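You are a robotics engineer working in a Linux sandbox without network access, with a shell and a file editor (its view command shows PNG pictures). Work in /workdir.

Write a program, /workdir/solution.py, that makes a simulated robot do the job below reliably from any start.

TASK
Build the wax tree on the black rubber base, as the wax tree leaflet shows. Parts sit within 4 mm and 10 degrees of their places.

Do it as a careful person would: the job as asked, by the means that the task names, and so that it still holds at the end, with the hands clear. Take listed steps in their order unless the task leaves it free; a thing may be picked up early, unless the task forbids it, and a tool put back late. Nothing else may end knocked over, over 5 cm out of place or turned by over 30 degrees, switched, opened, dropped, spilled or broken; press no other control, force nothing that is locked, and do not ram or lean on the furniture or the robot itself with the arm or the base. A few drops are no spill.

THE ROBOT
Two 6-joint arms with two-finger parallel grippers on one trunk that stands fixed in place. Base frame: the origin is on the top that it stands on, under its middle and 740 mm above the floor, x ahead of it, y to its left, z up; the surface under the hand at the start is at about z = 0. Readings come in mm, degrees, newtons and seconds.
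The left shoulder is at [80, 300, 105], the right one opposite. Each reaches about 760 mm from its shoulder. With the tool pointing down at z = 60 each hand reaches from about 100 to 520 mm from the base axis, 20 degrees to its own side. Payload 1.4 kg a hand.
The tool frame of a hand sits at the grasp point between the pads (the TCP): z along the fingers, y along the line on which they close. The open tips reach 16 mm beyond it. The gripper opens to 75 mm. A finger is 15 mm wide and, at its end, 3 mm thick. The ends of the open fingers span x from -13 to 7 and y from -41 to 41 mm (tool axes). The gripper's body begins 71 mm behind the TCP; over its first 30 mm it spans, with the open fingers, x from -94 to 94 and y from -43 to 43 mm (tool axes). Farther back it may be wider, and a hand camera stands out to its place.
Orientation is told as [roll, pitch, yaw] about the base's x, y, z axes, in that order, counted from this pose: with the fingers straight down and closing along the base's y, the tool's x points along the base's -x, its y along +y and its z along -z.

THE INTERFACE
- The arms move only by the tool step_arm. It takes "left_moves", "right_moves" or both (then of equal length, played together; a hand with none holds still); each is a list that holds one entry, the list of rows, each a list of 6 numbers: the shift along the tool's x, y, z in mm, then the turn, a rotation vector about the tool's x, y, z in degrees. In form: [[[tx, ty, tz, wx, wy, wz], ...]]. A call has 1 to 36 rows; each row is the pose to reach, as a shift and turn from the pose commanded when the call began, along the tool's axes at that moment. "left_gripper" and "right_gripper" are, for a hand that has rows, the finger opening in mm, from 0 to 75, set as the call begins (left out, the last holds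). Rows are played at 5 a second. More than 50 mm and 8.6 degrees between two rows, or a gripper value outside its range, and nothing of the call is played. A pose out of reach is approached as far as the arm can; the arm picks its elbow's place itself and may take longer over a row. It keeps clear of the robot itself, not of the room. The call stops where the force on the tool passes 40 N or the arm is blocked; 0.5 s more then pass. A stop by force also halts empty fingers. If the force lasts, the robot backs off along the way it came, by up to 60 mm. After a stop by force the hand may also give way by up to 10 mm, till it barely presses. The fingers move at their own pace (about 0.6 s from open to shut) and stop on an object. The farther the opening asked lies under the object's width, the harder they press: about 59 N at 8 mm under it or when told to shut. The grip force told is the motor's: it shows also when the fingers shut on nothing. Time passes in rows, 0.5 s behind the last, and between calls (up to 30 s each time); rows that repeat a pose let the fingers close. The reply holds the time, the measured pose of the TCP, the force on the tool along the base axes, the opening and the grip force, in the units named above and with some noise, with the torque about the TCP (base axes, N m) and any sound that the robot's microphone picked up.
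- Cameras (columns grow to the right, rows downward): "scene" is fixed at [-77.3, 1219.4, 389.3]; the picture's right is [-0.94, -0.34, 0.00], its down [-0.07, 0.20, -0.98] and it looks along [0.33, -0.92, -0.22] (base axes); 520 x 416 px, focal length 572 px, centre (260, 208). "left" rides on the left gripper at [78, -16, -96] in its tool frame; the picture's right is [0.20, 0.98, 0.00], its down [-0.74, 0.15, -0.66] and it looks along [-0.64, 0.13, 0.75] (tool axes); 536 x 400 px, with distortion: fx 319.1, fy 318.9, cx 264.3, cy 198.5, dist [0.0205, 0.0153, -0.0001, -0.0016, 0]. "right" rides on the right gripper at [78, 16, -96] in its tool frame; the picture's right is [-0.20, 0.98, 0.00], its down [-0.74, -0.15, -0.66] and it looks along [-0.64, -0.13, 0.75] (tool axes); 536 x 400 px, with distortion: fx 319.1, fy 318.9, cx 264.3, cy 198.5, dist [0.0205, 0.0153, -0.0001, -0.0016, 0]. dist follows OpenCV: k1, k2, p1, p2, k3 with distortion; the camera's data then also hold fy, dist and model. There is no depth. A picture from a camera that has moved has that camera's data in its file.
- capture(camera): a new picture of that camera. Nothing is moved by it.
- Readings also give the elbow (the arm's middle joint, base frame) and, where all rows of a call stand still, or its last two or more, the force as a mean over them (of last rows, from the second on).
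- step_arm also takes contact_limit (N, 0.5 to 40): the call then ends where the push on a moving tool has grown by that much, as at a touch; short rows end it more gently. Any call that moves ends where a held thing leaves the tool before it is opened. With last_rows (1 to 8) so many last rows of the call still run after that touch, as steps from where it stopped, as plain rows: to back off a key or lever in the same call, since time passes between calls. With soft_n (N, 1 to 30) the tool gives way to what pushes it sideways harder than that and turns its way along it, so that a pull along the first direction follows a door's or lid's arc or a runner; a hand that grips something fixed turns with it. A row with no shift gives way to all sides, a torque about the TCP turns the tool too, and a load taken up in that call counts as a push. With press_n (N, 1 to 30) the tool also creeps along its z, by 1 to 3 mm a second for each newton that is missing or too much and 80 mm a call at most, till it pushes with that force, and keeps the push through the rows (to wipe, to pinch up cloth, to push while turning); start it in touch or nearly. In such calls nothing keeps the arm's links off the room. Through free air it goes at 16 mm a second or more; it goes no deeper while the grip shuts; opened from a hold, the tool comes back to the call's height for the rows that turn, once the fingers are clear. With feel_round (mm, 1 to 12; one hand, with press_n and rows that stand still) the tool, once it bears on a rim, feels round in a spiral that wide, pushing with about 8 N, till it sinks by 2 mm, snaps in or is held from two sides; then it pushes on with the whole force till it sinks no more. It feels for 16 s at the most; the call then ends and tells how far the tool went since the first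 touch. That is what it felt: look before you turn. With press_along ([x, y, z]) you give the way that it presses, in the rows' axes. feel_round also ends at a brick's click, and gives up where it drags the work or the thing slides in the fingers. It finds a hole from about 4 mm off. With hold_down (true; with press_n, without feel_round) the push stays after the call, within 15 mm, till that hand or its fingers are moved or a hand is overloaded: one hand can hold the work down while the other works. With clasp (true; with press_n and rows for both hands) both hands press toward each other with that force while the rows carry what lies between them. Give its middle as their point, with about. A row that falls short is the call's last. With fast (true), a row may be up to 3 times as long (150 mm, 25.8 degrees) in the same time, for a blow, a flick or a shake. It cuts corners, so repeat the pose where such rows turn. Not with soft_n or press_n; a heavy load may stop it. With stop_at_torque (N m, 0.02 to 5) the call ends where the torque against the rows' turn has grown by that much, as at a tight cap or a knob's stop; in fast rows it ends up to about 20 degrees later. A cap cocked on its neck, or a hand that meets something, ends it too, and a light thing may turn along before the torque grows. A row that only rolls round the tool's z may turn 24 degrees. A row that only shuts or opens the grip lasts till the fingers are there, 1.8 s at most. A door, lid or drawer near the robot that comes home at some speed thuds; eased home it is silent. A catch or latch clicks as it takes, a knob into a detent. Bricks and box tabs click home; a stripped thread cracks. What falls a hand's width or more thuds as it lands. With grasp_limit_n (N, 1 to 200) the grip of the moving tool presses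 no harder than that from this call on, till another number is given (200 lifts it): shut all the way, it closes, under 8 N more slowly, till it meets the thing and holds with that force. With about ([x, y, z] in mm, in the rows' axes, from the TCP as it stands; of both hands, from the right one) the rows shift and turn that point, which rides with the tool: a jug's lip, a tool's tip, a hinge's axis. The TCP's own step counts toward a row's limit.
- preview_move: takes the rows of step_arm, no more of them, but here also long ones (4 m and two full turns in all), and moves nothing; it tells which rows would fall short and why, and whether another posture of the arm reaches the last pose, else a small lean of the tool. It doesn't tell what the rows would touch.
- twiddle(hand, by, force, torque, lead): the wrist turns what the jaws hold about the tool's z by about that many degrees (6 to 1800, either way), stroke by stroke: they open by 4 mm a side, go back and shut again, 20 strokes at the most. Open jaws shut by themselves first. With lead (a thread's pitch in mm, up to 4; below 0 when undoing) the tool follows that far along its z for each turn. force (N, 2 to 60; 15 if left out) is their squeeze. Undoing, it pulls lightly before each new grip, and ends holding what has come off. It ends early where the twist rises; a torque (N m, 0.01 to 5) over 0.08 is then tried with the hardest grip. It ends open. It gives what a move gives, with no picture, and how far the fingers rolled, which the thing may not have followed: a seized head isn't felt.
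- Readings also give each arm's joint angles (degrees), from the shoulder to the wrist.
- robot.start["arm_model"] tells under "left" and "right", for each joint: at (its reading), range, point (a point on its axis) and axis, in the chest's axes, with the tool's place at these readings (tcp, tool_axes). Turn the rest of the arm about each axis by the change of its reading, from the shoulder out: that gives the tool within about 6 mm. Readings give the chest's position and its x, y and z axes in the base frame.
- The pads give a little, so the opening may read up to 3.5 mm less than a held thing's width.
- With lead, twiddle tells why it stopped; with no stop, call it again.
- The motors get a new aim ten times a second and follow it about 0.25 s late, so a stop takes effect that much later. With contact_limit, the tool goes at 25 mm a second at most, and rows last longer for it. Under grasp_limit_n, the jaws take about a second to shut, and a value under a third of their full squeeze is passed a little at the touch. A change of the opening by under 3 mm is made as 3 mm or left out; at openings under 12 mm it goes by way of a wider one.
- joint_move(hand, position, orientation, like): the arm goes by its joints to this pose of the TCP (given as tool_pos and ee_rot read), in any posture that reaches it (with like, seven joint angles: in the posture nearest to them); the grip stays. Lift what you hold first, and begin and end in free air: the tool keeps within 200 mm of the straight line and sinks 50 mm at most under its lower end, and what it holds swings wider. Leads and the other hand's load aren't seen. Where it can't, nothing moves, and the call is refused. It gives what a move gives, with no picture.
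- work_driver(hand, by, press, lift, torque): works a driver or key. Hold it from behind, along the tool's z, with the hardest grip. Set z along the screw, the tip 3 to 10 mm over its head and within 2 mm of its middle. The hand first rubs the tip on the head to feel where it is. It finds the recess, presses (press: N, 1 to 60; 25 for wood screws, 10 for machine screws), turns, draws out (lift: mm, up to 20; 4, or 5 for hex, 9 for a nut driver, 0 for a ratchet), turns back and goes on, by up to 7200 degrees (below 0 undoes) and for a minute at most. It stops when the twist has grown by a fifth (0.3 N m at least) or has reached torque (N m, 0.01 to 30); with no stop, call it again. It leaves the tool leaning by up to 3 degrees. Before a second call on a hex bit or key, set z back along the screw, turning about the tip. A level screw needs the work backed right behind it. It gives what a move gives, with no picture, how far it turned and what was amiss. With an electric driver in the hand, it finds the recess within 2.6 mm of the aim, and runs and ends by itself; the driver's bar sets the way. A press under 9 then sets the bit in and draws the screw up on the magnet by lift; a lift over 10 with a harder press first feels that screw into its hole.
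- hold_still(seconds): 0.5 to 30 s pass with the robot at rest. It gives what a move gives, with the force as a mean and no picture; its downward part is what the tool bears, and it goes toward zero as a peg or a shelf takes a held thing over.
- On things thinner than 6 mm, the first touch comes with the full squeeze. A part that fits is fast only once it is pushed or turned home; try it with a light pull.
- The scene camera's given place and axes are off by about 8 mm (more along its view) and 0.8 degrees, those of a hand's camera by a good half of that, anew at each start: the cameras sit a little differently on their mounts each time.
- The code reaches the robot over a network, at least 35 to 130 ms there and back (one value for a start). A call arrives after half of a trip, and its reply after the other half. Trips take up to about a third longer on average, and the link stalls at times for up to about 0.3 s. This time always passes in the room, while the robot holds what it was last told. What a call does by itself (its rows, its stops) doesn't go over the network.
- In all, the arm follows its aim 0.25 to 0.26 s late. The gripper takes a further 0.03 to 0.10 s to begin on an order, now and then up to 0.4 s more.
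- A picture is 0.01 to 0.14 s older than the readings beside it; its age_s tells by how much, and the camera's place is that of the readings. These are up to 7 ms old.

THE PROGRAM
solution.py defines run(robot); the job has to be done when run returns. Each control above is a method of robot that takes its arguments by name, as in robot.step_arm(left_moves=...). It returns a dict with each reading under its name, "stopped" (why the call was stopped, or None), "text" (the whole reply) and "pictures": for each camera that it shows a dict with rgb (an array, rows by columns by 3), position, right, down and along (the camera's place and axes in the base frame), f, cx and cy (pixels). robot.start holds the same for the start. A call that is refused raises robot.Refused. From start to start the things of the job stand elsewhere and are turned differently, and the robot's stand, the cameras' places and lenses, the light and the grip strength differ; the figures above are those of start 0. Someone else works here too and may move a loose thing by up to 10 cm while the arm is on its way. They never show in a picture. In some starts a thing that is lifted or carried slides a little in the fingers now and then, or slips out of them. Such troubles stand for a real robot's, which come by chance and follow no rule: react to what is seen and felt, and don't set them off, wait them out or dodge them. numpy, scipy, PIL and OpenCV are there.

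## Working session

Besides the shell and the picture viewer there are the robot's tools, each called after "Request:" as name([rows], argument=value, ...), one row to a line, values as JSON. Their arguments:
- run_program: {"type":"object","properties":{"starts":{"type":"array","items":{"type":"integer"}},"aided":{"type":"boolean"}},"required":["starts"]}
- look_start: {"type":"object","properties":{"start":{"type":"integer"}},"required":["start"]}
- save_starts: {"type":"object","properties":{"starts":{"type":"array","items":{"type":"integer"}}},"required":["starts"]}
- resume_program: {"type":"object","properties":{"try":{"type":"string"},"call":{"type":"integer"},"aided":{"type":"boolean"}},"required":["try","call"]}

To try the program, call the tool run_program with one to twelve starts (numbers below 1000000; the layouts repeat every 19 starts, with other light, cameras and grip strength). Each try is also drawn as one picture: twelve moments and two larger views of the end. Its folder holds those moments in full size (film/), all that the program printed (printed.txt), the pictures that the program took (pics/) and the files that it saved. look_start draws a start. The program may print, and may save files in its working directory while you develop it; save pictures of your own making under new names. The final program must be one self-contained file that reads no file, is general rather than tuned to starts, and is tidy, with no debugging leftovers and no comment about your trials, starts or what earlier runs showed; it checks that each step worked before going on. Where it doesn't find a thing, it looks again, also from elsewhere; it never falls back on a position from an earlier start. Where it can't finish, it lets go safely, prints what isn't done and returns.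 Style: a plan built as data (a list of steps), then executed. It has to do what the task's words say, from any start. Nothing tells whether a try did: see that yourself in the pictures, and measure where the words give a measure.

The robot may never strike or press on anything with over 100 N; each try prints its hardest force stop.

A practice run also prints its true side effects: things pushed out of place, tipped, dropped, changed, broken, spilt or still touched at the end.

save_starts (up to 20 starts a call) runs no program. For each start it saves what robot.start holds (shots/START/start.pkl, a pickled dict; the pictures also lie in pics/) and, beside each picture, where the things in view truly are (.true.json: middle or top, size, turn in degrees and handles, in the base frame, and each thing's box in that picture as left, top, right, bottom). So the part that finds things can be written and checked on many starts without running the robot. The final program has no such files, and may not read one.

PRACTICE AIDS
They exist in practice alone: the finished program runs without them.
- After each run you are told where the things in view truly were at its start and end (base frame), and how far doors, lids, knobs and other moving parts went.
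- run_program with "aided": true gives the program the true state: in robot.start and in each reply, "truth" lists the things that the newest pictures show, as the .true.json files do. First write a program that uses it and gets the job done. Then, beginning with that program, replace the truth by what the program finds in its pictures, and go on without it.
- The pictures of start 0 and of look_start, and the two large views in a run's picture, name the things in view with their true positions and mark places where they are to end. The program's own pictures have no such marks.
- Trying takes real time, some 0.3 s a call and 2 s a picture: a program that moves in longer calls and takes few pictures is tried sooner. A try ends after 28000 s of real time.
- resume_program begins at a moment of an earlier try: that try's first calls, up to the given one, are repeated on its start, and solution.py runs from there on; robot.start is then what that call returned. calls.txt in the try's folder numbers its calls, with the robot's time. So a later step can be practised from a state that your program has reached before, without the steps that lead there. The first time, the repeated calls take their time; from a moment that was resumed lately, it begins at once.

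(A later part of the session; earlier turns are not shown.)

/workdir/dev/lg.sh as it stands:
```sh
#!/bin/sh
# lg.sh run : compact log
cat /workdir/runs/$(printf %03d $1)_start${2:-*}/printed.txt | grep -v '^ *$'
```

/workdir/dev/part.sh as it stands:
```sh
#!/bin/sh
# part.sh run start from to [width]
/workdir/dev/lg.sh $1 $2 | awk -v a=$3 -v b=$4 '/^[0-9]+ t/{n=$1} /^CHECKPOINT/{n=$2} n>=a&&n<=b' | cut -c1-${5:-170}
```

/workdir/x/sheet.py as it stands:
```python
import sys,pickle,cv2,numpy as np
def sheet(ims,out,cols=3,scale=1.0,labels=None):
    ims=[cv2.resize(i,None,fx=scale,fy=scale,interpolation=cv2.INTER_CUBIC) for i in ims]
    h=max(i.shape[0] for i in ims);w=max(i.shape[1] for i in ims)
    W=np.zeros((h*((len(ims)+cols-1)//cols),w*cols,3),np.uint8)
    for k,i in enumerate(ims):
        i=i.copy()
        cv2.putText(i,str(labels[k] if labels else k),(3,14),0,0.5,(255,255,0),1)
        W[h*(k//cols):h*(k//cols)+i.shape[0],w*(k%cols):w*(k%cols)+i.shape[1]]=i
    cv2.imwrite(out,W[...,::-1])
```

```bash
cd /workdir && cat dev/sh.py; python3 dev/sh.py 21:9 3 0.6 76 93 151 181 330 441; dev/part.sh 21 9 175 186 200;  dev/part.sh 21 9 324 352 200;  dev/part.sh 21 9 421 540 200 | grep -v '^      \(error\|nudge\)' | head -90
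```

```text
import sys,glob,cv2
sys.path.insert(0,'/workdir/x')
from sheet import sheet
# usage: sh.py run:start cols scale n1 n2 ... (or a-b)
r,s=(sys.argv[1].split(':')+['*'])[:2]
run=glob.glob(f'/workdir/runs/{int(r):03d}_start{s}')[0]
allf={int(f.split('/o_')[1][:4]):f for f in glob.glob(run+'/o_*')}
ns=[]
for a in sys.argv[4:]:
    lo,hi=(a.split('-')*2)[:2];ns+=[n for n in sorted(allf) if int(lo)<=n<=int(hi)]
sheet([cv2.imread(allf[n])[...,::-1] for n in ns],'/workdir/v/a.png',int(sys.argv[2]),float(sys.argv[3]),[str(n) for n in ns])
175 t206.7 look l wh0.86/69/1 wh0.89/162/0 bu0.95/111/2
      error [-0.16  1.92 -0.69  0.17 -0.28  0.12]
      nudge [ 0.13  0.    0.   -0.3   0.16  0.  ] got [-0.   -0.   -0.02 -0.02 -0.01  0.02]
177 t208.0 look l wh0.84/69/0 wh0.91/162/0 bu0.95/109/3
      error [-0.2   1.74 -0.68  0.16 -0.27  0.12]
      nudge [ 0.    0.    0.   -0.32  0.38  0.  ] got [-0.12 -0.01  0.02 -0.06  0.04 -0.02]
179 t209.3 look l wh0.84/68/1 wh0.90/160/0 bu0.94/109/3
      error [-0.16  1.64 -0.63  0.12 -0.28  0.12]
      nudge [ 0.    0.    0.   -0.3   0.34  0.  ] got [ 0.02 -0.01  0.01 -0.01 -0.01  0.01]
181 t210.4 look l wh0.82/68/0 wh0.89/159/0 bu0.94/109/2
      error [-0.17  1.64 -0.65  0.11 -0.28  0.13]
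      nudge [ 0.   -0.    0.   -0.3   0.35  0.  ] got [-0.04  0.01 -0.    0.01  0.06 -0.01]
183 t211.6 look l wh0.82/68/1 wh0.89/159/0 bu0.95/108/3
      grip (0,) 17.3 26.9
      grip (34,) 34.3 0.1
Trying again: the fingers did not close on the button.
      glide left [ 54.  41.  78.  85. -28. -48.] err [-0.08  0.48 -0.39  0.26 -0.01 -0.11] [338. 505.  61.] F [1.5 2.6 1. ]
324 t331.5 look r st1.00/53/0 ri0.96/27/1 ri0.96/54/0 cr0.91/22/0 ri1.00/50/1 ri0.89/47/1 cr1.00/26/1
CHECKPOINT 324
TREE 
choose cost 77  0.2 s
PICK 324 left button(349.3,466.4,8.3 y-163 l89.8 e9 m0) width 10 tilt 51
      glide left [ 54.  36.  80.  83. -29. -48.] err [ 0.05 -0.53 -0.31 -0.01 -0.14 -0.36] [337. 508.  86.] F [0.4 0.4 0.6]
326 t334.1 look l wh0.87/127/1 wh0.82/130/1 bu1.00/73/5 dr1.00/27/1 dr1.00/20/1
      glide left [ 54.  43.  78.  83. -29. -48.] err [ 0.27 -0.39  0.47 -0.1  -0.15  0.17] [335. 506.  49.] F [-1.5 -1.9  0. ]
328 t336.1 look l wh0.79/112/2 wh0.89/133/0 bu1.00/90/2 dr1.00/24/0 dr1.00/14/1
      glide left [ 54.  47.  79.  81. -29. -48.] err [-0.04  0.06 -0.22 -0.25 -0.2   0.2 ] [339. 506.  19.] F [0.9 1.2 0.4]
330 t338.0 look l wh0.84/69/2 wh0.92/167/0 bu0.91/108/1
      error [-1.07 -0.36 -1.87  0.06  0.08  0.05]
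      nudge [0.   0.49 0.   0.   0.1  0.88] got [ 0.05  0.34 -0.11  0.23  0.41  0.53]
332 t339.9 look l wh0.88/69/1 wh0.93/170/0 bu0.95/106/3
      grip (0,) 17.3 26.6
      grip (34,) 34.3 0.1
Trying again: the fingers did not close on the button.
      glide left [ 54.  40.  78.  84. -28. -47.] err [ 0.01  0.23 -0.06 -0.06 -0.   -0.11] [336. 507.  61.] F [1.1 0.5 0.4]
336 t345.6 look l wh0.78/139/1 wh0.89/132/0 bu1.00/84/3 dr0.97/30/0 dr1.00/17/2
337 t345.6 look r st1.00/53/0 ri0.96/28/0 ri0.96/54/1 cr0.95/22/1 ri0.96/50/1 ri0.87/47/1 cr1.00/26/1
CHECKPOINT 337
TREE 
choose cost 85  0.3 s
PICK 337 left button(349.3,466.3,8.3 y-162 l89.7 e9 m0) width 10 tilt 51
      glide left [ 54.  37.  79.  85. -29. -49.] err [-0.12  0.2   0.19  0.03  0.03  0.1 ] [335. 505.  80.] F [-0.5 -0.2 -1.4]
339 t348.1 look l wh0.88/106/0 wh0.86/140/1 wh0.88/34/2 bu1.00/75/2 dr1.00/14/13 dr0.96/28/1 dr1.00/28/2
      glide left [ 54.  42.  79.  83. -29. -49.] err [ 0.04 -0.18 -0.22 -0.4   0.08  0.21] [337. 508.  49.] F [ 0.6 -0.6 -0.1]
341 t350.2 look l wh0.79/125/1 wh0.91/140/0 bu0.99/89/2 dr1.00/22/0
      glide left [ 54.  46.  80.  80. -29. -49.] err [ 0.11 -0.1   0.35 -0.34  0.13  0.35] [335. 506.  18.] F [ 0.2 -0.8  1.2]
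343 t352.0 look l wh0.85/81/1 wh0.92/165/0 bu0.93/109/5
      error [ 1.74  0.39 -1.29  0.02 -0.04  0.08]
      nudge [ 0.    0.36  0.    0.    0.   -1.72] got [-0.11  0.25 -0.05  0.07 -0.54 -1.29]
345 t353.9 look l wh0.85/73/1 wh0.92/150/1 bu0.92/105/1
      error [-0.62  0.6  -1.23  0.38 -0.3  -0.32]
      nudge [ 0.    0.22 -0.   -0.21  0.14  1.02] got [ 0.05  0.05 -0.03  0.03  0.24  1.03]
347 t355.7 look l wh0.89/72/0 wh0.92/159/0 bu0.93/107/2
      grip (0,) 17.3 32.3
      grip (34,) 34.3 0.1
Trying again: the fingers did not close on the button.
      glide left [ 54.  39.  79.  83. -29. -49.] err [ 0.06  0.13  0.03 -0.08 -0.01  0.  ] [335. 506.  62.] F [ 0.9  0.5 -0.3]
351 t361.2 look l wh0.85/114/3 wh0.81/141/0 bu1.00/86/3 dr0.97/33/0 dr0.95/19/1
352 t361.2 look r st1.00/53/0 ri0.96/27/1 ri0.93/55/0 cr0.95/22/1 ri0.98/50/1 ri0.87/47/1 cr1.00/26/0
CHECKPOINT 352
TREE 
choose cost 93  15.0 s
PICK 352 left button(349.2,466.1,8.2 y-161 l89.8 e9 m0) width 10 tilt 51
      glide left [ 55.  36.  80.  84. -29. -49.] err [-0.25 -0.31 -0.02 -0.29  0.02 -0.1 ] [336. 506.  83.] F [0.5 0.5 0.3]
421 t430.9 look r st1.00/53/0 ri0.93/28/1 ri0.96/55/0 cr0.95/22/0 ri0.98/50/1 ri0.87/47/0 cr1.00/26/1
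CHECKPOINT 421
TREE 
choose cost 99 relay 10.6 s
PICK 421 left button(349.0,466.0,8.1 y-162 l89.5 e9 m0) width 19 tilt -90
      glide left [ 40.  24.  83.  83. -14.  24.] err [ 0.12  0.06 -0.05  0.14 -0.02 -0.13] [300. 479.  99.] F [-0.4  0.2  0.8]
      glide left [26. 14. 98. 69.  1. 96.] err [ 0.07  0.17 -0.26  0.41 -0.18 -0.09] [339. 490.  83.] F [0.2 0.4 0.7]
424 t449.5 look l wh0.90/90/2 wh0.96/71/2 bu1.00/70/7 dr0.96/27/6 dr1.00/29/1 dr0.87/30/3
      glide left [ 26.  16. 104.  61.   1.  96.] err [ 0.25  0.23 -0.58  0.66 -0.06 -0.12] [340. 492.  50.] F [ 0.5 -0.2  0. ]
426 t451.6 look l wh0.98/108/1 wh0.97/88/1 bu1.00/78/8 0.93/30/94 dr0.93/30/8 dr0.94/35/1 dr0.83/24/2
      glide left [ 26.  18. 108.  55.   1.  96.] err [ 0.09  0.09 -0.45  0.85 -0.08 -0.1 ] [340. 490.  22.] F [ 0.1 -0.2  0. ]
428 t453.5 look l wh0.96/127/2 wh0.97/60/2 bu0.98/90/9
430 t455.5 look l wh0.97/124/1 wh0.89/64/2 bu0.99/91/8
432 t457.3 look l wh0.96/123/3 wh0.96/55/2 bu1.00/92/8 dr0.67/15/3
      grip (0,) 17.6 31.8
434 t459.8 look l wh0.95/124/2 wh0.93/55/3 bu*1.00/57/1 dr0.87/15/3
      glide left [26. 15. 99. 67.  1. 94.] err [-0.09 -0.    0.12 -0.44  0.   -0.09] [343. 491.  72.] F [ 0.  -0.2 -0.4]
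436 t462.6 look l wh0.93/97/2 wh0.94/88/0 bu*0.93/61/1 dr0.64/14/7 dr1.00/28/2 dr0.97/31/2 dr1.00/31/2
in hand [-0.02  0.   -0.2  -0.29 -1.18  0.41]
      glide left [27. 12. 92. 66.  1. 53.] err [-0.04  0.06 -0.13 -0.45  0.27  0.1 ] [347. 494. 123.] F [ 0.4 -0.7  0. ]
      glide left [28. 25. 89. 69.  2. 38.] err [-0.23 -0.12  0.12 -0.2  -0.07  0.08] [340. 488.  63.] F [-0.8 -1.2 -0.3]
439 t468.3 look l bu*1.00/59/0 wh0.94/170/0 1.00/27/70 dr1.00/27/7 dr1.00/37/2 dr0.94/36/2 dr0.95/22/1
      glide left [28. 27. 95. 60.  1. 38.] err [-0.2   0.02 -0.04  0.32  0.05  0.17] [338. 488.  20.] F [-1.6 -0.8 -0.7]
      grip (np.float64(20.900000000000002),) 20.5 0.0
      grip (np.float64(29.6),) 29.5 0.0
      glide left [28. 24. 87. 72.  1. 38.] err [-0.11  0.07  0.01 -0.32 -0.   -0.05] [339. 489.  75.] F [ 1.1 -0.2  0.2]
444 t475.4 look l wh0.95/166/0 bu1.00/75/0 dr0.97/33/1 dr1.00/36/1 dr0.97/35/1
CHECKPOINT 444
TREE 
choose cost 69  0.2 s
PICK 444 left button(363.2,482.5,9.2 y-102 l89.6 e11 m0) width 10 tilt -48
      glide left [ 44. -10. 129.  29. -28.  50.] err [-0.08  0.06 -0.13 -0.13  0.12  0.19] [319. 492.  84.] F [ 0.9 -0.1 -0.1]
446 t478.9 look l wh1.00/151/1 bu0.97/59/1 dr0.93/45/2 dr1.00/39/2 dr0.97/33/0
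      glide left [ 44.  -7. 134.  21. -28.  50.] err [ 0.03 -0.24  0.04 -0.13  0.07  0.23] [320. 491.  52.] F [-1.1 -0.3 -0.2]
448 t481.0 look l wh1.00/112/2 wh0.99/139/1 bu0.98/43/3 dr0.96/49/4 dr1.00/42/1 dr1.00/36/1
      glide left [ 44.  -4. 139.  13. -28.  50.] err [-0.   -0.16  0.24 -0.04  0.08 -0.3 ] [319. 489.  21.] F [-0.4  0.5  0.5]
450 t482.9 look l wh0.90/406/2 bu0.70/44/7 wh1.00/106/6 dr0.98/52/3 dr1.00/44/2 dr1.00/17/0
452 t484.8 look l wh0.88/453/2 bu0.68/41/8 wh1.00/104/4 dr0.98/53/3 dr1.00/43/1 dr1.00/17/0
      grip (0,) 8.5 38.8
454 t487.2 look l wh0.85/448/1 bu*1.00/21/12 wh1.00/105/2 dr0.98/52/2 dr1.00/43/1 dr1.00/37/0
      glide left [ 44.  -9. 130.  27. -28.  50.] err [-0.12 -0.07  0.11 -0.01  0.11 -0.21] [320. 490.  74.] F [-0.2  1.8 -0.2]
456 t490.1 look l bu*0.79/24/14 wh0.99/150/0 dr0.98/47/1 dr1.00/39/1 dr1.00/33/1
in hand [-1.43 -0.05  1.36 -0.92  2.18 -1.25]
      glide right [ 68. -28. 110.  84.   0.   0.] err [-0.42 -0.41  0.16  0.03  0.2  -0.6 ] [ 114. -163.  187.] F [ 2.2 -0.7  0.2]
      glide right [  0. -43. 110.  84.   0.   0.] err [ 0.12 -0.17  0.37 -0.11 -0.57  1.  ] [ 180. -297.  217.] F [-0.2  1.2 -1. ]
      glide right [  0. -28. 110.  84.   0.   0.] err [-0.18  0.24  0.08  0.08  0.02  0.01] [ 207. -297.  188.] F [ 0.5 -0.2  0. ]
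      glide left [  2. -24. 132.  37.   8.  76.] err [ 0.03  0.39 -0.33  0.63  0.03 -0.05] [344. 377. 131.] F [0.5 0.4 0.1]
      glide left [-40.  -9. 134.  46.  44. 103.] err [ 0.11 -0.06  0.32  0.14 -0.28  0.15] [340. 253. 112.] F [ 0.1 -0.3 -0.5]
462 t507.6 look l ba1.00/113/1 bu*0.95/23/6 le1.00/25/5 dr1.00/22/1 dr0.96/24/5 cr1.00/35/7 ri0.97/29/1 cr0.91/35/2
      in seat [ 2.01  2.15 57.98  1.75 -1.42 -0.29] sd [0.91 0.89 0.49] on [348.58 259.7   -0.12  -0.03  -0.04  -0.01]
      glide right [ -0. -42. 110.  84.   0.   0.] err [ 0.19 -0.12  0.04 -0.18 -0.4   0.28] [ 181. -298.  218.] F [-0.7  0.6 -0.9]
      glide right [ 41. -28. 110.  84.   0.   0.] err [ 0.04 -0.08 -0.01 -0.    0.8  -0.4 ] [ 168. -198.  188.] F [ 0.2  0.6 -0.4]
      glide right [ 41.  39.  58.  47.  18. -23.] err [ 0.38  0.13 -0.35 -0.36 -0.36  0.24] [439.  94. 124.] F [ 1.1  1.3 -0.3]
466 t519.1 look l ba1.00/113/2 bu*0.96/25/2 le1.00/24/1 dr0.95/22/0 dr1.00/24/3 cr1.00/14/1 cr1.00/32/2 ri0.93/28/1 cr0.94/36/1
      in seat [ 2.21  2.27 57.9   2.07 -1.7  -0.33] sd [0.93 0.92 0.47] on [348.55 259.8   -0.1   -0.04  -0.03  -0.01]
467 t519.1 look r ri1.00/16/2 le1.00/93/3 ba1.00/57/1 cr0.98/45/1 bu*1.00/35/13 dr1.00/18/3 dr1.00/18/2
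      in seat [ 2.12  2.19 56.4   2.36 -1.69 -0.47] sd [0.88 0.84 0.18] on [348.42 259.71  -0.08  -0.03  -0.03  -0.01]
      glide left [-41.  -5. 141.  35.  46. 101.] err [ 0.09 -0.03  0.32 -0.01 -0.25  0.09] [340. 254.  77.] F [-0.7  0.3 -0.1]
469 t521.5 look l ba1.00/132/0 bu*1.00/23/2 cr1.00/38/4
      in seat [ 1.68  0.38 22.34  0.13 -0.51 -0.1 ] sd [0.24 0.68 0.26] on [348.43 259.74  -0.07  -0.03  -0.03  -0.01]
470 t521.5 look r le1.00/93/1 ba1.00/54/2 cr0.98/47/1 bu*0.88/32/4 dr1.00/18/1
      in seat [ 1.67  0.34 22.16  0.07 -0.49 -0.11] sd [0.22 0.67 0.19] on [348.41 259.73  -0.06  -0.03  -0.03  -0.01]
472 t523.7 look l ba1.00/136/1 bu*0.95/23/1 cr0.97/35/2
      in seat [-1.    0.34 18.09  0.23  0.52  0.79] sd [0.21 0.42 0.24] on [348.42 259.75  -0.06  -0.03  -0.02  -0.01]
473 t523.7 look r le1.00/93/0 ba1.00/52/1 cr0.98/45/1 bu*0.97/29/2 dr1.00/18/1
      in seat [-1.03  0.32 17.91  0.22  0.55  0.8 ] sd [0.19 0.43 0.18] on [348.41 259.75  -0.06  -0.03  -0.03  -0.01]
475 t525.9 look l ba1.00/131/0 bu*0.96/23/1 cr1.00/42/3 cr1.00/26/2
      in seat [-1.64 -0.11 21.74  0.25  2.47  1.84] sd [0.15 0.66 0.21] on [348.41 259.77  -0.06  -0.03  -0.02  -0.01]
476 t525.9 look r le1.00/93/0 ba1.00/54/1 cr0.98/46/1 bu*0.91/33/4 dr1.00/18/1
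      in seat [-1.65 -0.17 21.7   0.12  2.48  1.84] sd [0.14 0.66 0.17] on [348.4  259.77  -0.05  -0.03  -0.03  -0.01]
478 t527.4 look l ba1.00/131/3 bu*0.96/23/2 cr0.95/44/2 cr1.00/21/2
      in seat [-1.87 -0.14 21.74  0.09  1.97  1.38] sd [0.14 0.74 0.21] on [348.41 259.79  -0.05  -0.02  -0.02  -0.01]
479 t527.4 look r le1.00/93/0 ba1.00/54/1 cr0.98/45/1 bu*0.94/31/2 dr1.00/18/1
      in seat [-1.86 -0.16 21.74  0.03  1.96  1.37] sd [0.14 0.74 0.16] on [348.41 259.79  -0.05  -0.03  -0.02  -0.01]
481 t529.0 look l ba1.00/132/3 bu*1.00/23/2 cr1.00/41/1 cr1.00/21/1
      in seat [-1.72 -0.17 21.75  0.12  2.32  1.7 ] sd [0.14 0.68 0.2 ] on [348.41 259.81  -0.05  -0.02  -0.02  -0.01]
482 t529.0 look r le1.00/93/0 ba1.00/54/1 cr0.98/46/1 bu*0.93/30/2 dr1.00/18/0
      in seat [-1.71 -0.19 21.77  0.08  2.3   1.69] sd [0.14 0.68 0.16] on [348.41 259.81  -0.05  -0.02  -0.02  -0.01]
484 t530.5 look l ba1.00/132/2 bu*0.95/24/1 cr0.98/41/1 cr1.00/21/2 ri0.93/14/2
      in seat [-1.8  -0.16 21.77  0.06  2.05  1.47] sd [0.14 0.71 0.19] on [348.41 259.82  -0.05  -0.02  -0.02  -0.01]
485 t530.5 look r le1.00/93/0 ba1.00/54/1 cr0.98/46/1 bu*0.90/31/2 dr1.00/18/1
      in seat [-1.8  -0.19 21.78  0.01  2.03  1.45] sd [0.14 0.71 0.16] on [348.4  259.82  -0.05  -0.02  -0.02  -0.01]
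      SINK 8.0 [-0.04  1.71  0.   -0.2   0.4   0.02] F [ 0.3 -0.2  0.2]
487 t532.7 look l ba1.00/136/1 bu*0.96/23/2 cr1.00/38/1
      in seat [ 0.1  -0.38 16.12  0.44  0.3   1.51] sd [0.29 0.34 0.32] on [348.4  259.91  -0.05  -0.02  -0.02  -0.01]
488 t532.7 look r le1.00/93/0 ba1.00/52/0 cr1.00/14/0 cr0.98/46/1 bu*0.97/29/2 dr1.00/18/0
      in seat [ 0.08 -0.35 15.87  0.59  0.3   1.51] sd [0.23 0.28 0.19] on [348.36 259.85  -0.05  -0.02  -0.02  -0.01]
      SINK 2.1 [-0.02  0.87 -0.03 -0.47  0.98 -0.01] F [ 0.7 -1.1 -0.7]
490 t534.2 look l ba1.00/134/1 bu*0.95/22/6 cr0.97/38/1
      in seat [-0.1  -1.   15.71  1.47 -0.32  1.66] sd [0.46 0.38 0.35] on [348.45 259.84  -0.05  -0.02  -0.02  -0.01]
```

View /workdir/v/a.png

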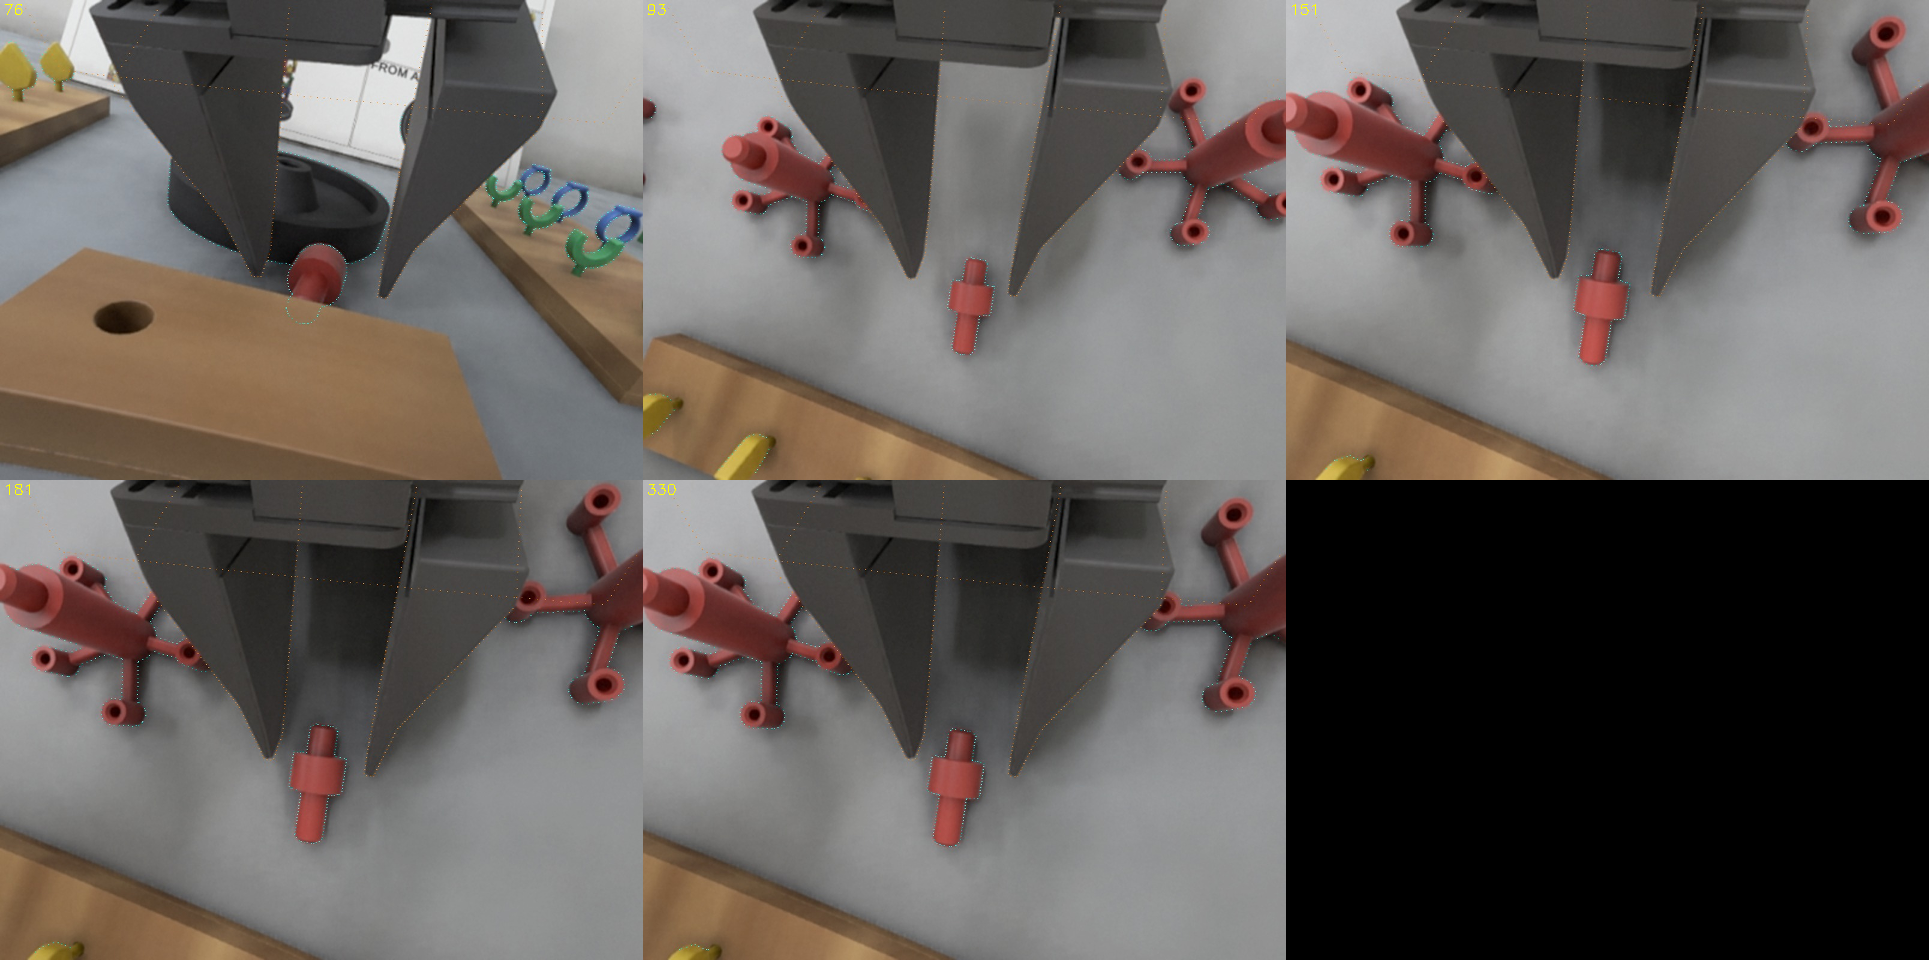

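```bash
cd /workdir && dev/part.sh 21 9 916 960 220 | grep -v '^      \(error\|nudge\)' | head -70; dev/part.sh 21 9 1099 1165 260 | grep -v '^      \(error\|nudge\)' | head -70
```

```text
916 t1080.3 look r wh0.99/95/2 ri0.92/25/1 ri1.00/17/1 ri0.93/27/1 cr1.00/36/2
      in seat [-0.04  0.26 -0.28  3.98  3.16  1.34] sd [0.17 0.18 0.14] on [349.13 264.37  83.52  -0.03   0.08  62.7 ]
CHECKPOINT 916
TREE bu(8.1 l2 y-15) ri(3.1 l0 y-2) wh(29.4 l2 y-4) ri(2.9 l1 y-3) cr(3.1 l5 y1) ri(3.1 l9 y2) ri(3.0 l0 y5) ri(3.0 l0 y2) wh(46.0 l0 y-2)
choose cost 14  0.3 s
PICK 916 left crescent(362.6,114.2,4.9 y90 l0.2 e12 m0) width 23 tilt 25
      glide right [ 54. -28. 110.  84.   0.   0.] err [ 0.61 -0.19  0.2  -0.29 -0.08  0.31] [ 141. -176.  188.] F [0.8 0.6 0.7]
      glide right [  0. -43. 110.  84.   0.   0.] err [ 0.2  -0.07  0.39 -0.41 -0.81 -0.09] [ 181. -298.  218.] F [-0.2 -0.4 -1. ]
      glide right [  0. -28. 110.  84.   0.   0.] err [-0.19  0.13  0.06 -0.06  0.22 -0.49] [ 207. -296.  189.] F [-1.2 -0.9  0.6]
      glide left [-18. -10.  92.  61.   1.  -4.] err [ 0.1   0.18 -0.5  -0.22 -0.32  0.27] [359. 202. 244.] F [-1.5  0.1 -1.5]
      glide left [-35.   7. 102.  50.  13. -34.] err [ 0.12 -0.39  0.75 -0.78 -0.08  0.26] [357. 114. 102.] F [-0.3  0.7  0.2]
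922 t1097.3 look l wh0.83/30/1 ba0.98/45/1 cr0.97/63/1 ri1.00/42/1 le1.00/83/0 cr0.98/50/1
      glide left [-35.   8. 108.  43.  13. -34.] err [ 0.17 -0.06 -0.03  0.01 -0.26  0.22] [358. 114.  71.] F [-0.8  0.8 -0.3]
924 t1099.5 look l cr1.00/87/1 ba1.00/48/0 cr1.00/75/1 ri0.97/39/1 le1.00/83/1 cr0.98/51/1
      glide left [-35.  10. 113.  37.  13. -34.] err [ 0.04 -0.02 -0.03  0.18 -0.28  0.13] [357. 114.  42.] F [-1.   0.3 -0.1]
926 t1101.4 look l cr1.00/112/1 ba1.00/47/0 cr1.00/81/1 ri0.96/23/3 le1.00/70/0 cr0.98/55/2
928 t1102.7 look l cr1.00/117/1 ba1.00/47/0 cr1.00/84/2 ri0.95/20/1 le1.00/69/1 cr0.98/56/2
      grip (0,) 20.8 26.2
930 t1105.1 look l cr1.00/110/0 ba1.00/47/0 cr*1.00/52/1 ri0.94/18/1 le1.00/17/1 cr0.97/33/3
      glide left [-35.   8. 103.  49.  13. -34.] err [ 0.12  0.13  0.03 -0.02 -0.07  0.13] [358. 114.  93.] F [-0.3 -0.1 -0.5]
932 t1107.9 look l wh0.94/32/2 ba0.98/50/1 cr*0.90/68/4 ri1.00/40/1 le1.00/31/0
in hand [ 0.85  0.08  0.72  0.03 -1.64 -0.06]
      glide left [-21.  -1.  95.  58.   8. -20.] err [ 0.06 -0.2   0.09  0.22  0.04 -0.06] [377. 189. 178.] F [-0.8  0.1 -0.6]
      glide left [ -7.   0.  93.  64.   6. -16.] err [-0.15 -0.05  0.24 -0.04  0.12 -0.09] [375. 268. 174.] F [-0.7  0.2 -1.7]
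935 t1112.4 look l wh1.00/107/0 cr*0.99/77/0 ri0.94/17/2 le1.00/76/2 dr0.96/23/2 dr0.87/23/2
      in seat [-0.31  1.19 52.26 -0.05 -0.16 -0.2 ] sd [0.22 0.43 0.3 ] on [349.16 264.3   83.51  -0.03   0.1   62.72]
Trying again: the right arm has no free way.
      grip (0,) 20.8 25.7
937 t1115.2 look l wh1.00/108/0 cr*1.00/68/0~5 ri0.94/17/1 le1.00/76/2 dr0.91/23/1 dr0.87/23/2
938 t1115.2 look r 
CHECKPOINT 938
TREE bu(8.0 l2 y-14) ri(3.1 l0 y-2) wh(29.4 l2 y-4) ri(2.9 l1 y-3) cr(3.1 l5 y1) ri(3.1 l9 y2) ri(3.0 l0 y5) ri(3.0 l0 y2) wh(46.0 l0 y-2)
      glide left [ -7.   1.  93.  65.   6. -16.] err [-0.12  0.17 -0.14  0.3   0.02 -0.08] [375. 267. 174.] F [-0.8  0.6 -1.7]
940 t1117.3 look l wh1.00/108/0 cr*0.97/73/0 ri0.94/16/1 le1.00/76/1 dr0.96/23/2 cr0.95/19/2 dr0.86/22/2
      in seat [-1.38  1.41 52.67  0.26 -0.03 -0.57] sd [0.21 0.64 0.49] on [349.17 264.32  83.51  -0.02   0.13  62.74]
Trying again: the right arm has no free way.
      grip (0,) 20.8 26.1
942 t1119.8 look l wh1.00/107/0 cr*0.99/69/0~5 ri0.94/17/1 le1.00/76/1 dr0.96/23/1 cr0.95/19/2 dr0.91/22/2
943 t1119.8 look r 
CHECKPOINT 943
TREE bu(8.0 l2 y-15) ri(3.1 l0 y-2) wh(29.4 l2 y-4) ri(2.9 l1 y-3) cr(3.1 l5 y1) ri(3.1 l9 y2) ri(3.0 l0 y5) ri(3.0 l0 y2) wh(46.0 l0 y-2)
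      glide left [ -7.   1.  93.  65.   6. -16.] err [-0.21  0.3  -0.46  0.21 -0.14 -0.05] [376. 267. 176.] F [-0.5  0.5 -0.5]
945 t1122.1 look l wh1.00/93/0 cr*0.94/71/0 ri0.95/22/2 le1.00/76/1 dr0.96/23/1 dr0.86/22/1
      in seat [-1.94 -0.67 53.67 -0.27  0.07 -0.3 ] sd [0.2  0.68 0.51] on [349.18 264.33  83.52  -0.02   0.14  62.74]
Trying again: the right arm has no free way.
      grip (0,) 20.8 26.3
947 t1124.8 look l wh0.99/89/0 cr*0.95/73/0~5 ri0.95/21/2 le1.00/76/1 dr0.96/23/1 dr0.91/22/2
948 t1124.8 look r 
CHECKPOINT 948
TREE bu(8.0 l2 y-15) ri(3.1 l0 y-2) wh(29.4 l2 y-4) ri(2.9 l1 y-3) cr(3.1 l5 y1) ri(3.1 l9 y2) ri(3.0 l0 y5) ri(3.0 l0 y2) wh(46.0 l0 y-2)
      glide left [ -7.  -3.  91.  64.   5. -13.] err [-0.05 -0.07 -0.66 -0.22 -0.07  0.  ] [380. 265. 213.] F [-1.3 -0.1 -0.5]
      glide left [-55. -17. 127.  67.  22. -87.] err [ 0.09  0.09 -0.13  0.03  0.13  0.39] [189. 149.  80.] F [-0.4  0.6  0. ]
951 t1131.4 look l cr*0.96/72/1 ba1.00/24/0 wh1.00/29/1 wh0.89/38/2 cr1.00/57/5 cr1.00/49/1 ri0.98/46/3 ri0.92/26/1 dr0.96/24/2 cr1.00/33/2 dr0.96/23/1
      glide left [-56. -14. 136.  57.  22. -87.] err [ 0.25 -0.02  0.03  0.47  0.   -0.06] [187. 152.  37.] F [0.2 1.  0.3]
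      grip (np.float64(24.1),) 23.8 0.0
      grip (np.float64(32.8),) 32.8 0.1
      glide left [-56. -17. 125.  71.  22. -87.] err [ 0.21 -0.15  0.27 -0.32  0.06  0.38] [187. 151.  91.] F [-0.5  0.9 -0.1]
956 t1138.7 look l cr0.98/65/2 wh0.97/61/1 ba1.00/31/2 wh0.92/59/1 cr0.98/57/1 cr1.00/45/1 ri1.00/55/1 ri0.97/29/1 cr1.00/24/3 ri1.00/16/1 ri0.85/23/1 dr0.91/22/1 cr1.00/33/2 dr0.93/15/2
CHECKPOINT 956
TREE bu(8.1 l2 y-15) ri(3.0 l0 y-2) wh(29.4 l2 y-4) ri(2.9 l1 y-3) cr(3.1 l5 y2) ri(3.2 l8 y2) ri(3.0 l0 y5) ri(3.0 l0 y2) wh(45.9 l0 y-2)
choose cost 14  0.3 s
PICK 956 left crescent(190.0,153.5,0.3 y120 l0.9 e14 m0) width 23 tilt 15
      glide left [-47. -16. 122.  77. -15. 102.] err [ 0.4   0.22 -0.02 -0.05 -0.26  0.16] [193. 154.  99.] F [-2.2  0.4 -0.6]
959 t1148.8 look l cr1.00/71/3 cr1.00/62/2 st0.98/56/1
      glide left [-47. -14. 129.  69. -15. 102.] err [-0.06 -0.03 -0.02  0.64  0.28 -0.05] [191. 158.  67.] F [-0.9 -0.3  0.3]
1099 t1333.9 look r wh0.97/89/3 wh0.90/53/1 ri0.94/69/2 cr1.00/16/2 ri1.00/32/0 cr0.93/55/3 ri1.00/37/3 cr0.90/20/2 ri0.93/16/1 cr1.00/23/2 ri1.00/19/4
      in seat [ 0.06 -0.25 -0.32 -0.38  0.64  0.63] sd [0.27 0.15 0.14] on [348.84 264.27  83.55  -0.04   0.17  63.08]
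CHECKPOINT 1099
TREE bu(8.1 l2 y-13) cr(3.1 l0 y-2) ri(3.0 l0 y-2) wh(29.5 l2 y-5) cr(2.8 l0 y-2) ri(3.0 l0 y-3) cr(3.0 l6 y1) cr(3.1 l1 y1) ri(3.2 l8 y3) ri(3.0 l0 y5) ri(3.0 l0 y2) wh(45.9 l0 y-1)
choose cost 11  0.1 s
PICK 1099 left crescent(270.4,113.2,5.0 y91 l0.2 e10 m0) width 6 tilt 30
      glide right [ 39.   7.  79.  70.  23. -23.] err [ 0.23  0.64 -0.27  0.11 -0.32  0.07] [297. -36. 213.] F [1.3 1.  0.9]
      glide right [ 39. -28. 110.  84.   0.   0.] err [-0.36 -0.17 -0.01  0.18  0.3  -0.5 ] [ 172. -206.  189.] F [-0.5 -1.   0.4]
      glide right [  0. -43. 110.  84.   0.   0.] err [ 0.2   0.12  0.09  0.1  -0.68  1.02] [ 179. -297.  219.] F [ 0.5  0.4 -0.1]
      glide right [  0. -28. 110.  84.   0.   0.] err [-0.2   0.4   0.08  0.28  0.19 -0.3 ] [ 205. -296.  188.] F [0.2 0.1 0.9]
      glide left [-17. -13.  96.  61.  -7.  14.] err [-0.32 -0.04  0.01 -0.92  0.15 -0.01] [350. 203. 238.] F [-0.5  0.5  0.4]
      glide left [-33. -12. 117.  59. -20.  41.] err [-0.02  0.06 -0.07 -0.08 -0.11  0.16] [256. 138. 118.] F [ 0.5  0.1 -0.5]
      glide left [-33.  -8. 119.  52. -25.  51.] err [-0.05 -0.09  0.15 -0.07 -0.   -0.15] [270. 118.  98.] F [-0.7 -0.3 -0.6]
1107 t1355.7 look l cr1.00/54/1 st0.95/57/0
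      glide left [-33.  -7. 125.  45. -25.  51.] err [-0.08  0.21 -0.1   0.09  0.18 -0.27] [270. 118.  65.] F [-0.3 -1.4 -1. ]
1109 t1357.7 look l cr1.00/57/3 st0.95/63/0
      glide left [-33.  -4. 130.  37. -25.  51.] err [-0.16 -0.12  0.19 -0.01  0.19 -0.38] [269. 119.  36.] F [-1.2  0.4 -0.2]
1111 t1359.5 look l cr0.96/54/3 st0.98/65/0
1113 t1361.4 look l cr0.87/63/3 st0.98/66/1
1115 t1363.2 look l cr0.94/63/5 st0.98/64/1
      grip (0,) 5.6 33.1
1117 t1365.7 look l st0.97/67/1
      glide left [-33.  -7. 120.  50. -25.  50.] err [ 0.18 -0.22  0.15  0.03 -0.01  0.21] [269. 119.  88.] F [-0.5 -0.3  0.1]
1119 t1368.3 look l cr*0.91/35/1 st0.98/58/1
in hand [-0.4   0.15 -0.5  -0.01 -1.9  -0.15]
      glide left [-18.  -6.  95.  64.  15. -34.] err [-0.18  0.09 -0.01  0.42  0.05 -0.34] [357. 225. 200.] F [-0.9  0.7 -1.2]
      glide left [-18.  -3.  98.  64.  19. -43.] err [-0.21  0.26 -0.19  0.   -0.05  0.15] [358. 231. 167.] F [-0.7  0.6 -0.7]
1122 t1376.5 look l wh0.96/156/0 wh0.91/34/1 cr*1.00/35/1 cr0.89/79/3 cr1.00/56/3 ri1.00/32/2 cr1.00/55/1 ri1.00/20/2 cr1.00/47/5 ri0.96/28/1 ri0.79/19/2 le1.00/63/1
      in seat [ 1.82  3.02 52.51  0.04 -0.36 -1.15] sd [0.49 0.17 0.3 ] on [348.81 264.29  83.54  -0.01   0.17  63.09]
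Trying again: the right arm has no free way.
      grip (0,) 5.6 33.1
1124 t1379.3 look l wh0.97/150/0 wh0.91/32/1 cr*0.97/35/0 cr0.87/77/3 cr1.00/55/2 ri1.00/31/3 cr1.00/52/1 ri0.91/22/2 cr1.00/47/2 ri0.96/28/1 ri0.79/19/2 le1.00/63/1 dr1.00/22/1 dr0.95/19/0 dr0.71/21/2
1125 t1379.3 look r 
CHECKPOINT 1125
TREE bu(8.2 l2 y-13) cr(3.1 l0 y-2) ri(3.0 l0 y-2) wh(29.5 l2 y-4) cr(2.8 l0 y-2) ri(3.0 l0 y-3) cr(3.0 l6 y1) cr(3.0 l0 y1) ri(3.2 l8 y3) ri(3.0 l0 y5) ri(3.0 l0 y2) wh(45.9 l0 y-1)
      glide left [-18.  -3.  98.  65.  19. -44.] err [-0.1   0.22 -0.2  -0.22  0.05 -0.05] [359. 233. 169.] F [0.  0.1 1.6]
1127 t1381.7 look l wh0.97/155/1 cr*1.00/31/0 cr0.97/78/2 cr0.98/58/4 ri1.00/24/4 cr1.00/54/1 ri0.95/19/2 cr0.98/44/1 ri0.96/26/2 ri0.89/19/8 le1.00/49/2
      in seat [-0.79  2.09 52.87  0.1   0.11 -0.29] sd [0.76 0.19 0.44] on [348.82 264.29  83.57   0.01   0.17  63.09]
Trying again: the right arm has no free way.
      grip (0,) 5.6 33.0
1129 t1384.6 look l wh0.97/156/1 cr*1.00/30/0 cr0.97/78/2 cr0.96/57/3 ri1.00/24/4 cr1.00/53/1 ri0.95/19/2 cr0.98/44/1 ri0.96/25/1 ri0.83/18/2 le1.00/49/2 dr1.00/22/0 dr1.00/17/1 dr0.90/20/7
1130 t1384.6 look r 
CHECKPOINT 1130
TREE bu(8.1 l2 y-13) cr(3.1 l0 y-2) ri(3.0 l0 y-2) wh(29.5 l2 y-4) cr(2.8 l0 y-2) ri(3.0 l0 y-3) cr(3.0 l6 y1) cr(3.0 l0 y1) ri(3.2 l8 y3) ri(3.0 l0 y5) ri(3.0 l0 y2) wh(45.9 l0 y-1)
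      glide left [-18.  -3.  98.  65.  19. -44.] err [-0.15  0.25 -0.05  0.07  0.03  0.25] [357. 233. 168.] F [-1.1  1.  -0.4]
1132 t1387.0 look l wh0.97/153/1 wh0.94/32/1 cr*1.00/26/0 cr0.95/77/1 cr0.95/57/2 ri1.00/33/3 cr1.00/55/1 ri1.00/19/2 cr0.98/49/2 ri0.97/32/2 ri0.89/19/1 le1.00/50/2
      in seat [ 0.52  0.15 51.95 -0.36 -0.27 -0.51] sd [0.79 0.2  0.46] on [348.82 264.29  83.58   0.     0.18  63.09]
Trying again: the right arm has no free way.
      grip (0,) 5.6 32.6
1134 t1389.9 look l wh0.97/153/1 wh0.94/31/1 cr*0.92/25/0 cr0.95/76/1 cr0.95/56/2 ri1.00/31/3 cr1.00/55/1 ri1.00/20/2 cr0.96/47/1 ri0.97/31/2 ri0.94/18/1 le1.00/50/2 dr1.00/22/0 dr0.95/19/0 dr0.81/21/1
1135 t1389.9 look r 
CHECKPOINT 1135
TREE bu(8.2 l2 y-13) cr(3.1 l0 y-2) ri(3.0 l0 y-2) wh(29.5 l2 y-4) cr(2.8 l0 y-2) ri(3.0 l1 y-3) cr(3.0 l6 y1) cr(3.0 l0 y1) ri(3.2 l8 y3) ri(3.0 l0 y5) ri(3.0 l0 y2) wh(45.9 l0 y-1)
      glide left [-18. -11.  91.  64.  10. -22.] err [ 0.11 -0.13  0.16 -0.83  0.08 -0.11] [358. 218. 255.] F [ 0.8  0.3 -0.5]
      glide left [ 59.  -9. 124.  64. -28.  86.] err [-0.29 -0.17  0.28 -0.09  0.12 -0.63] [208. 476.  73.] F [-0.5 -1.1 -0.6]
1138 t1398.9 look l cr*0.96/25/1 wh1.00/101/1 dr0.92/37/2 wh0.94/50/0 wh0.91/55/0 dr0.94/35/2 dr0.79/14/3 ri0.97/40/2 cr0.95/39/3 ri1.00/20/3 ri0.87/30/1 cr0.97/32/1
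      glide left [ 58.  -6. 131.  54. -28.  85.] err [-0.01 -0.49  0.28  0.51 -0.07  0.25] [208. 473.  32.] F [-1.2 -0.6 -0.1]
      grip (np.float64(8.899999999999999),) 9.4 0.1
      grip (np.float64(17.6),) 17.3 0.0
      glide left [ 58. -10. 122.  68. -28.  85.] err [-0.29 -0.35  0.27 -0.46 -0.02 -0.31] [208. 474.  87.] F [-0.3  1.2 -0.1]
1143 t1406.2 look l cr0.63/71/14 wh0.99/107/2 wh0.93/60/2 dr0.95/37/1 wh0.86/59/1 dr0.94/32/1 dr1.00/26/1 ri0.98/51/2 cr0.92/39/3 ri0.95/20/1 cr0.93/14/1 ri0.91/35/2 cr1.00/36/1
CHECKPOINT 1143
TREE bu(8.1 l2 y-13) cr(3.1 l0 y-2) ri(3.0 l0 y-2) wh(29.5 l2 y-4) cr(2.9 l0 y-2) ri(3.0 l1 y-3) cr(3.0 l6 y1) cr(3.0 l0 y1) ri(3.2 l8 y3) ri(3.0 l0 y5) ri(3.0 l0 y2) wh(45.9 l0 y-1)
choose cost 17  0.0 s
PICK 1143 left crescent(215.2,468.6,-0.7 y158 l5.4 e14 m0) width 6 tilt 10
      glide left [ 39.  -7. 118.  67.  -3.  59.] err [-0.19 -0.11  0.09  0.5  -0.29 -0.05] [214. 465.  94.] F [-0.6 -0.2  0.3]
1145 t1409.3 look l crMISS wh0.95/43/1 wh0.95/113/1 dr0.97/33/1 dr0.93/15/2 ri1.00/32/3 dr1.00/27/5 ri1.00/14/1
Trying again: the crescent is not where it should be.
1146 t1409.3 look l ba1.00/48/1 wh0.98/45/1 wh0.95/113/0 dr0.97/33/0 dr0.93/15/2 ri0.97/32/3 dr1.00/27/4 ri1.00/14/1 dr1.00/23/0
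1147 t1409.3 look r 
```

```bash
cd /workdir && python3 dev/sh.py 21:9 3 0.6 951-957 1143-1153
```

```text
(no output)
```

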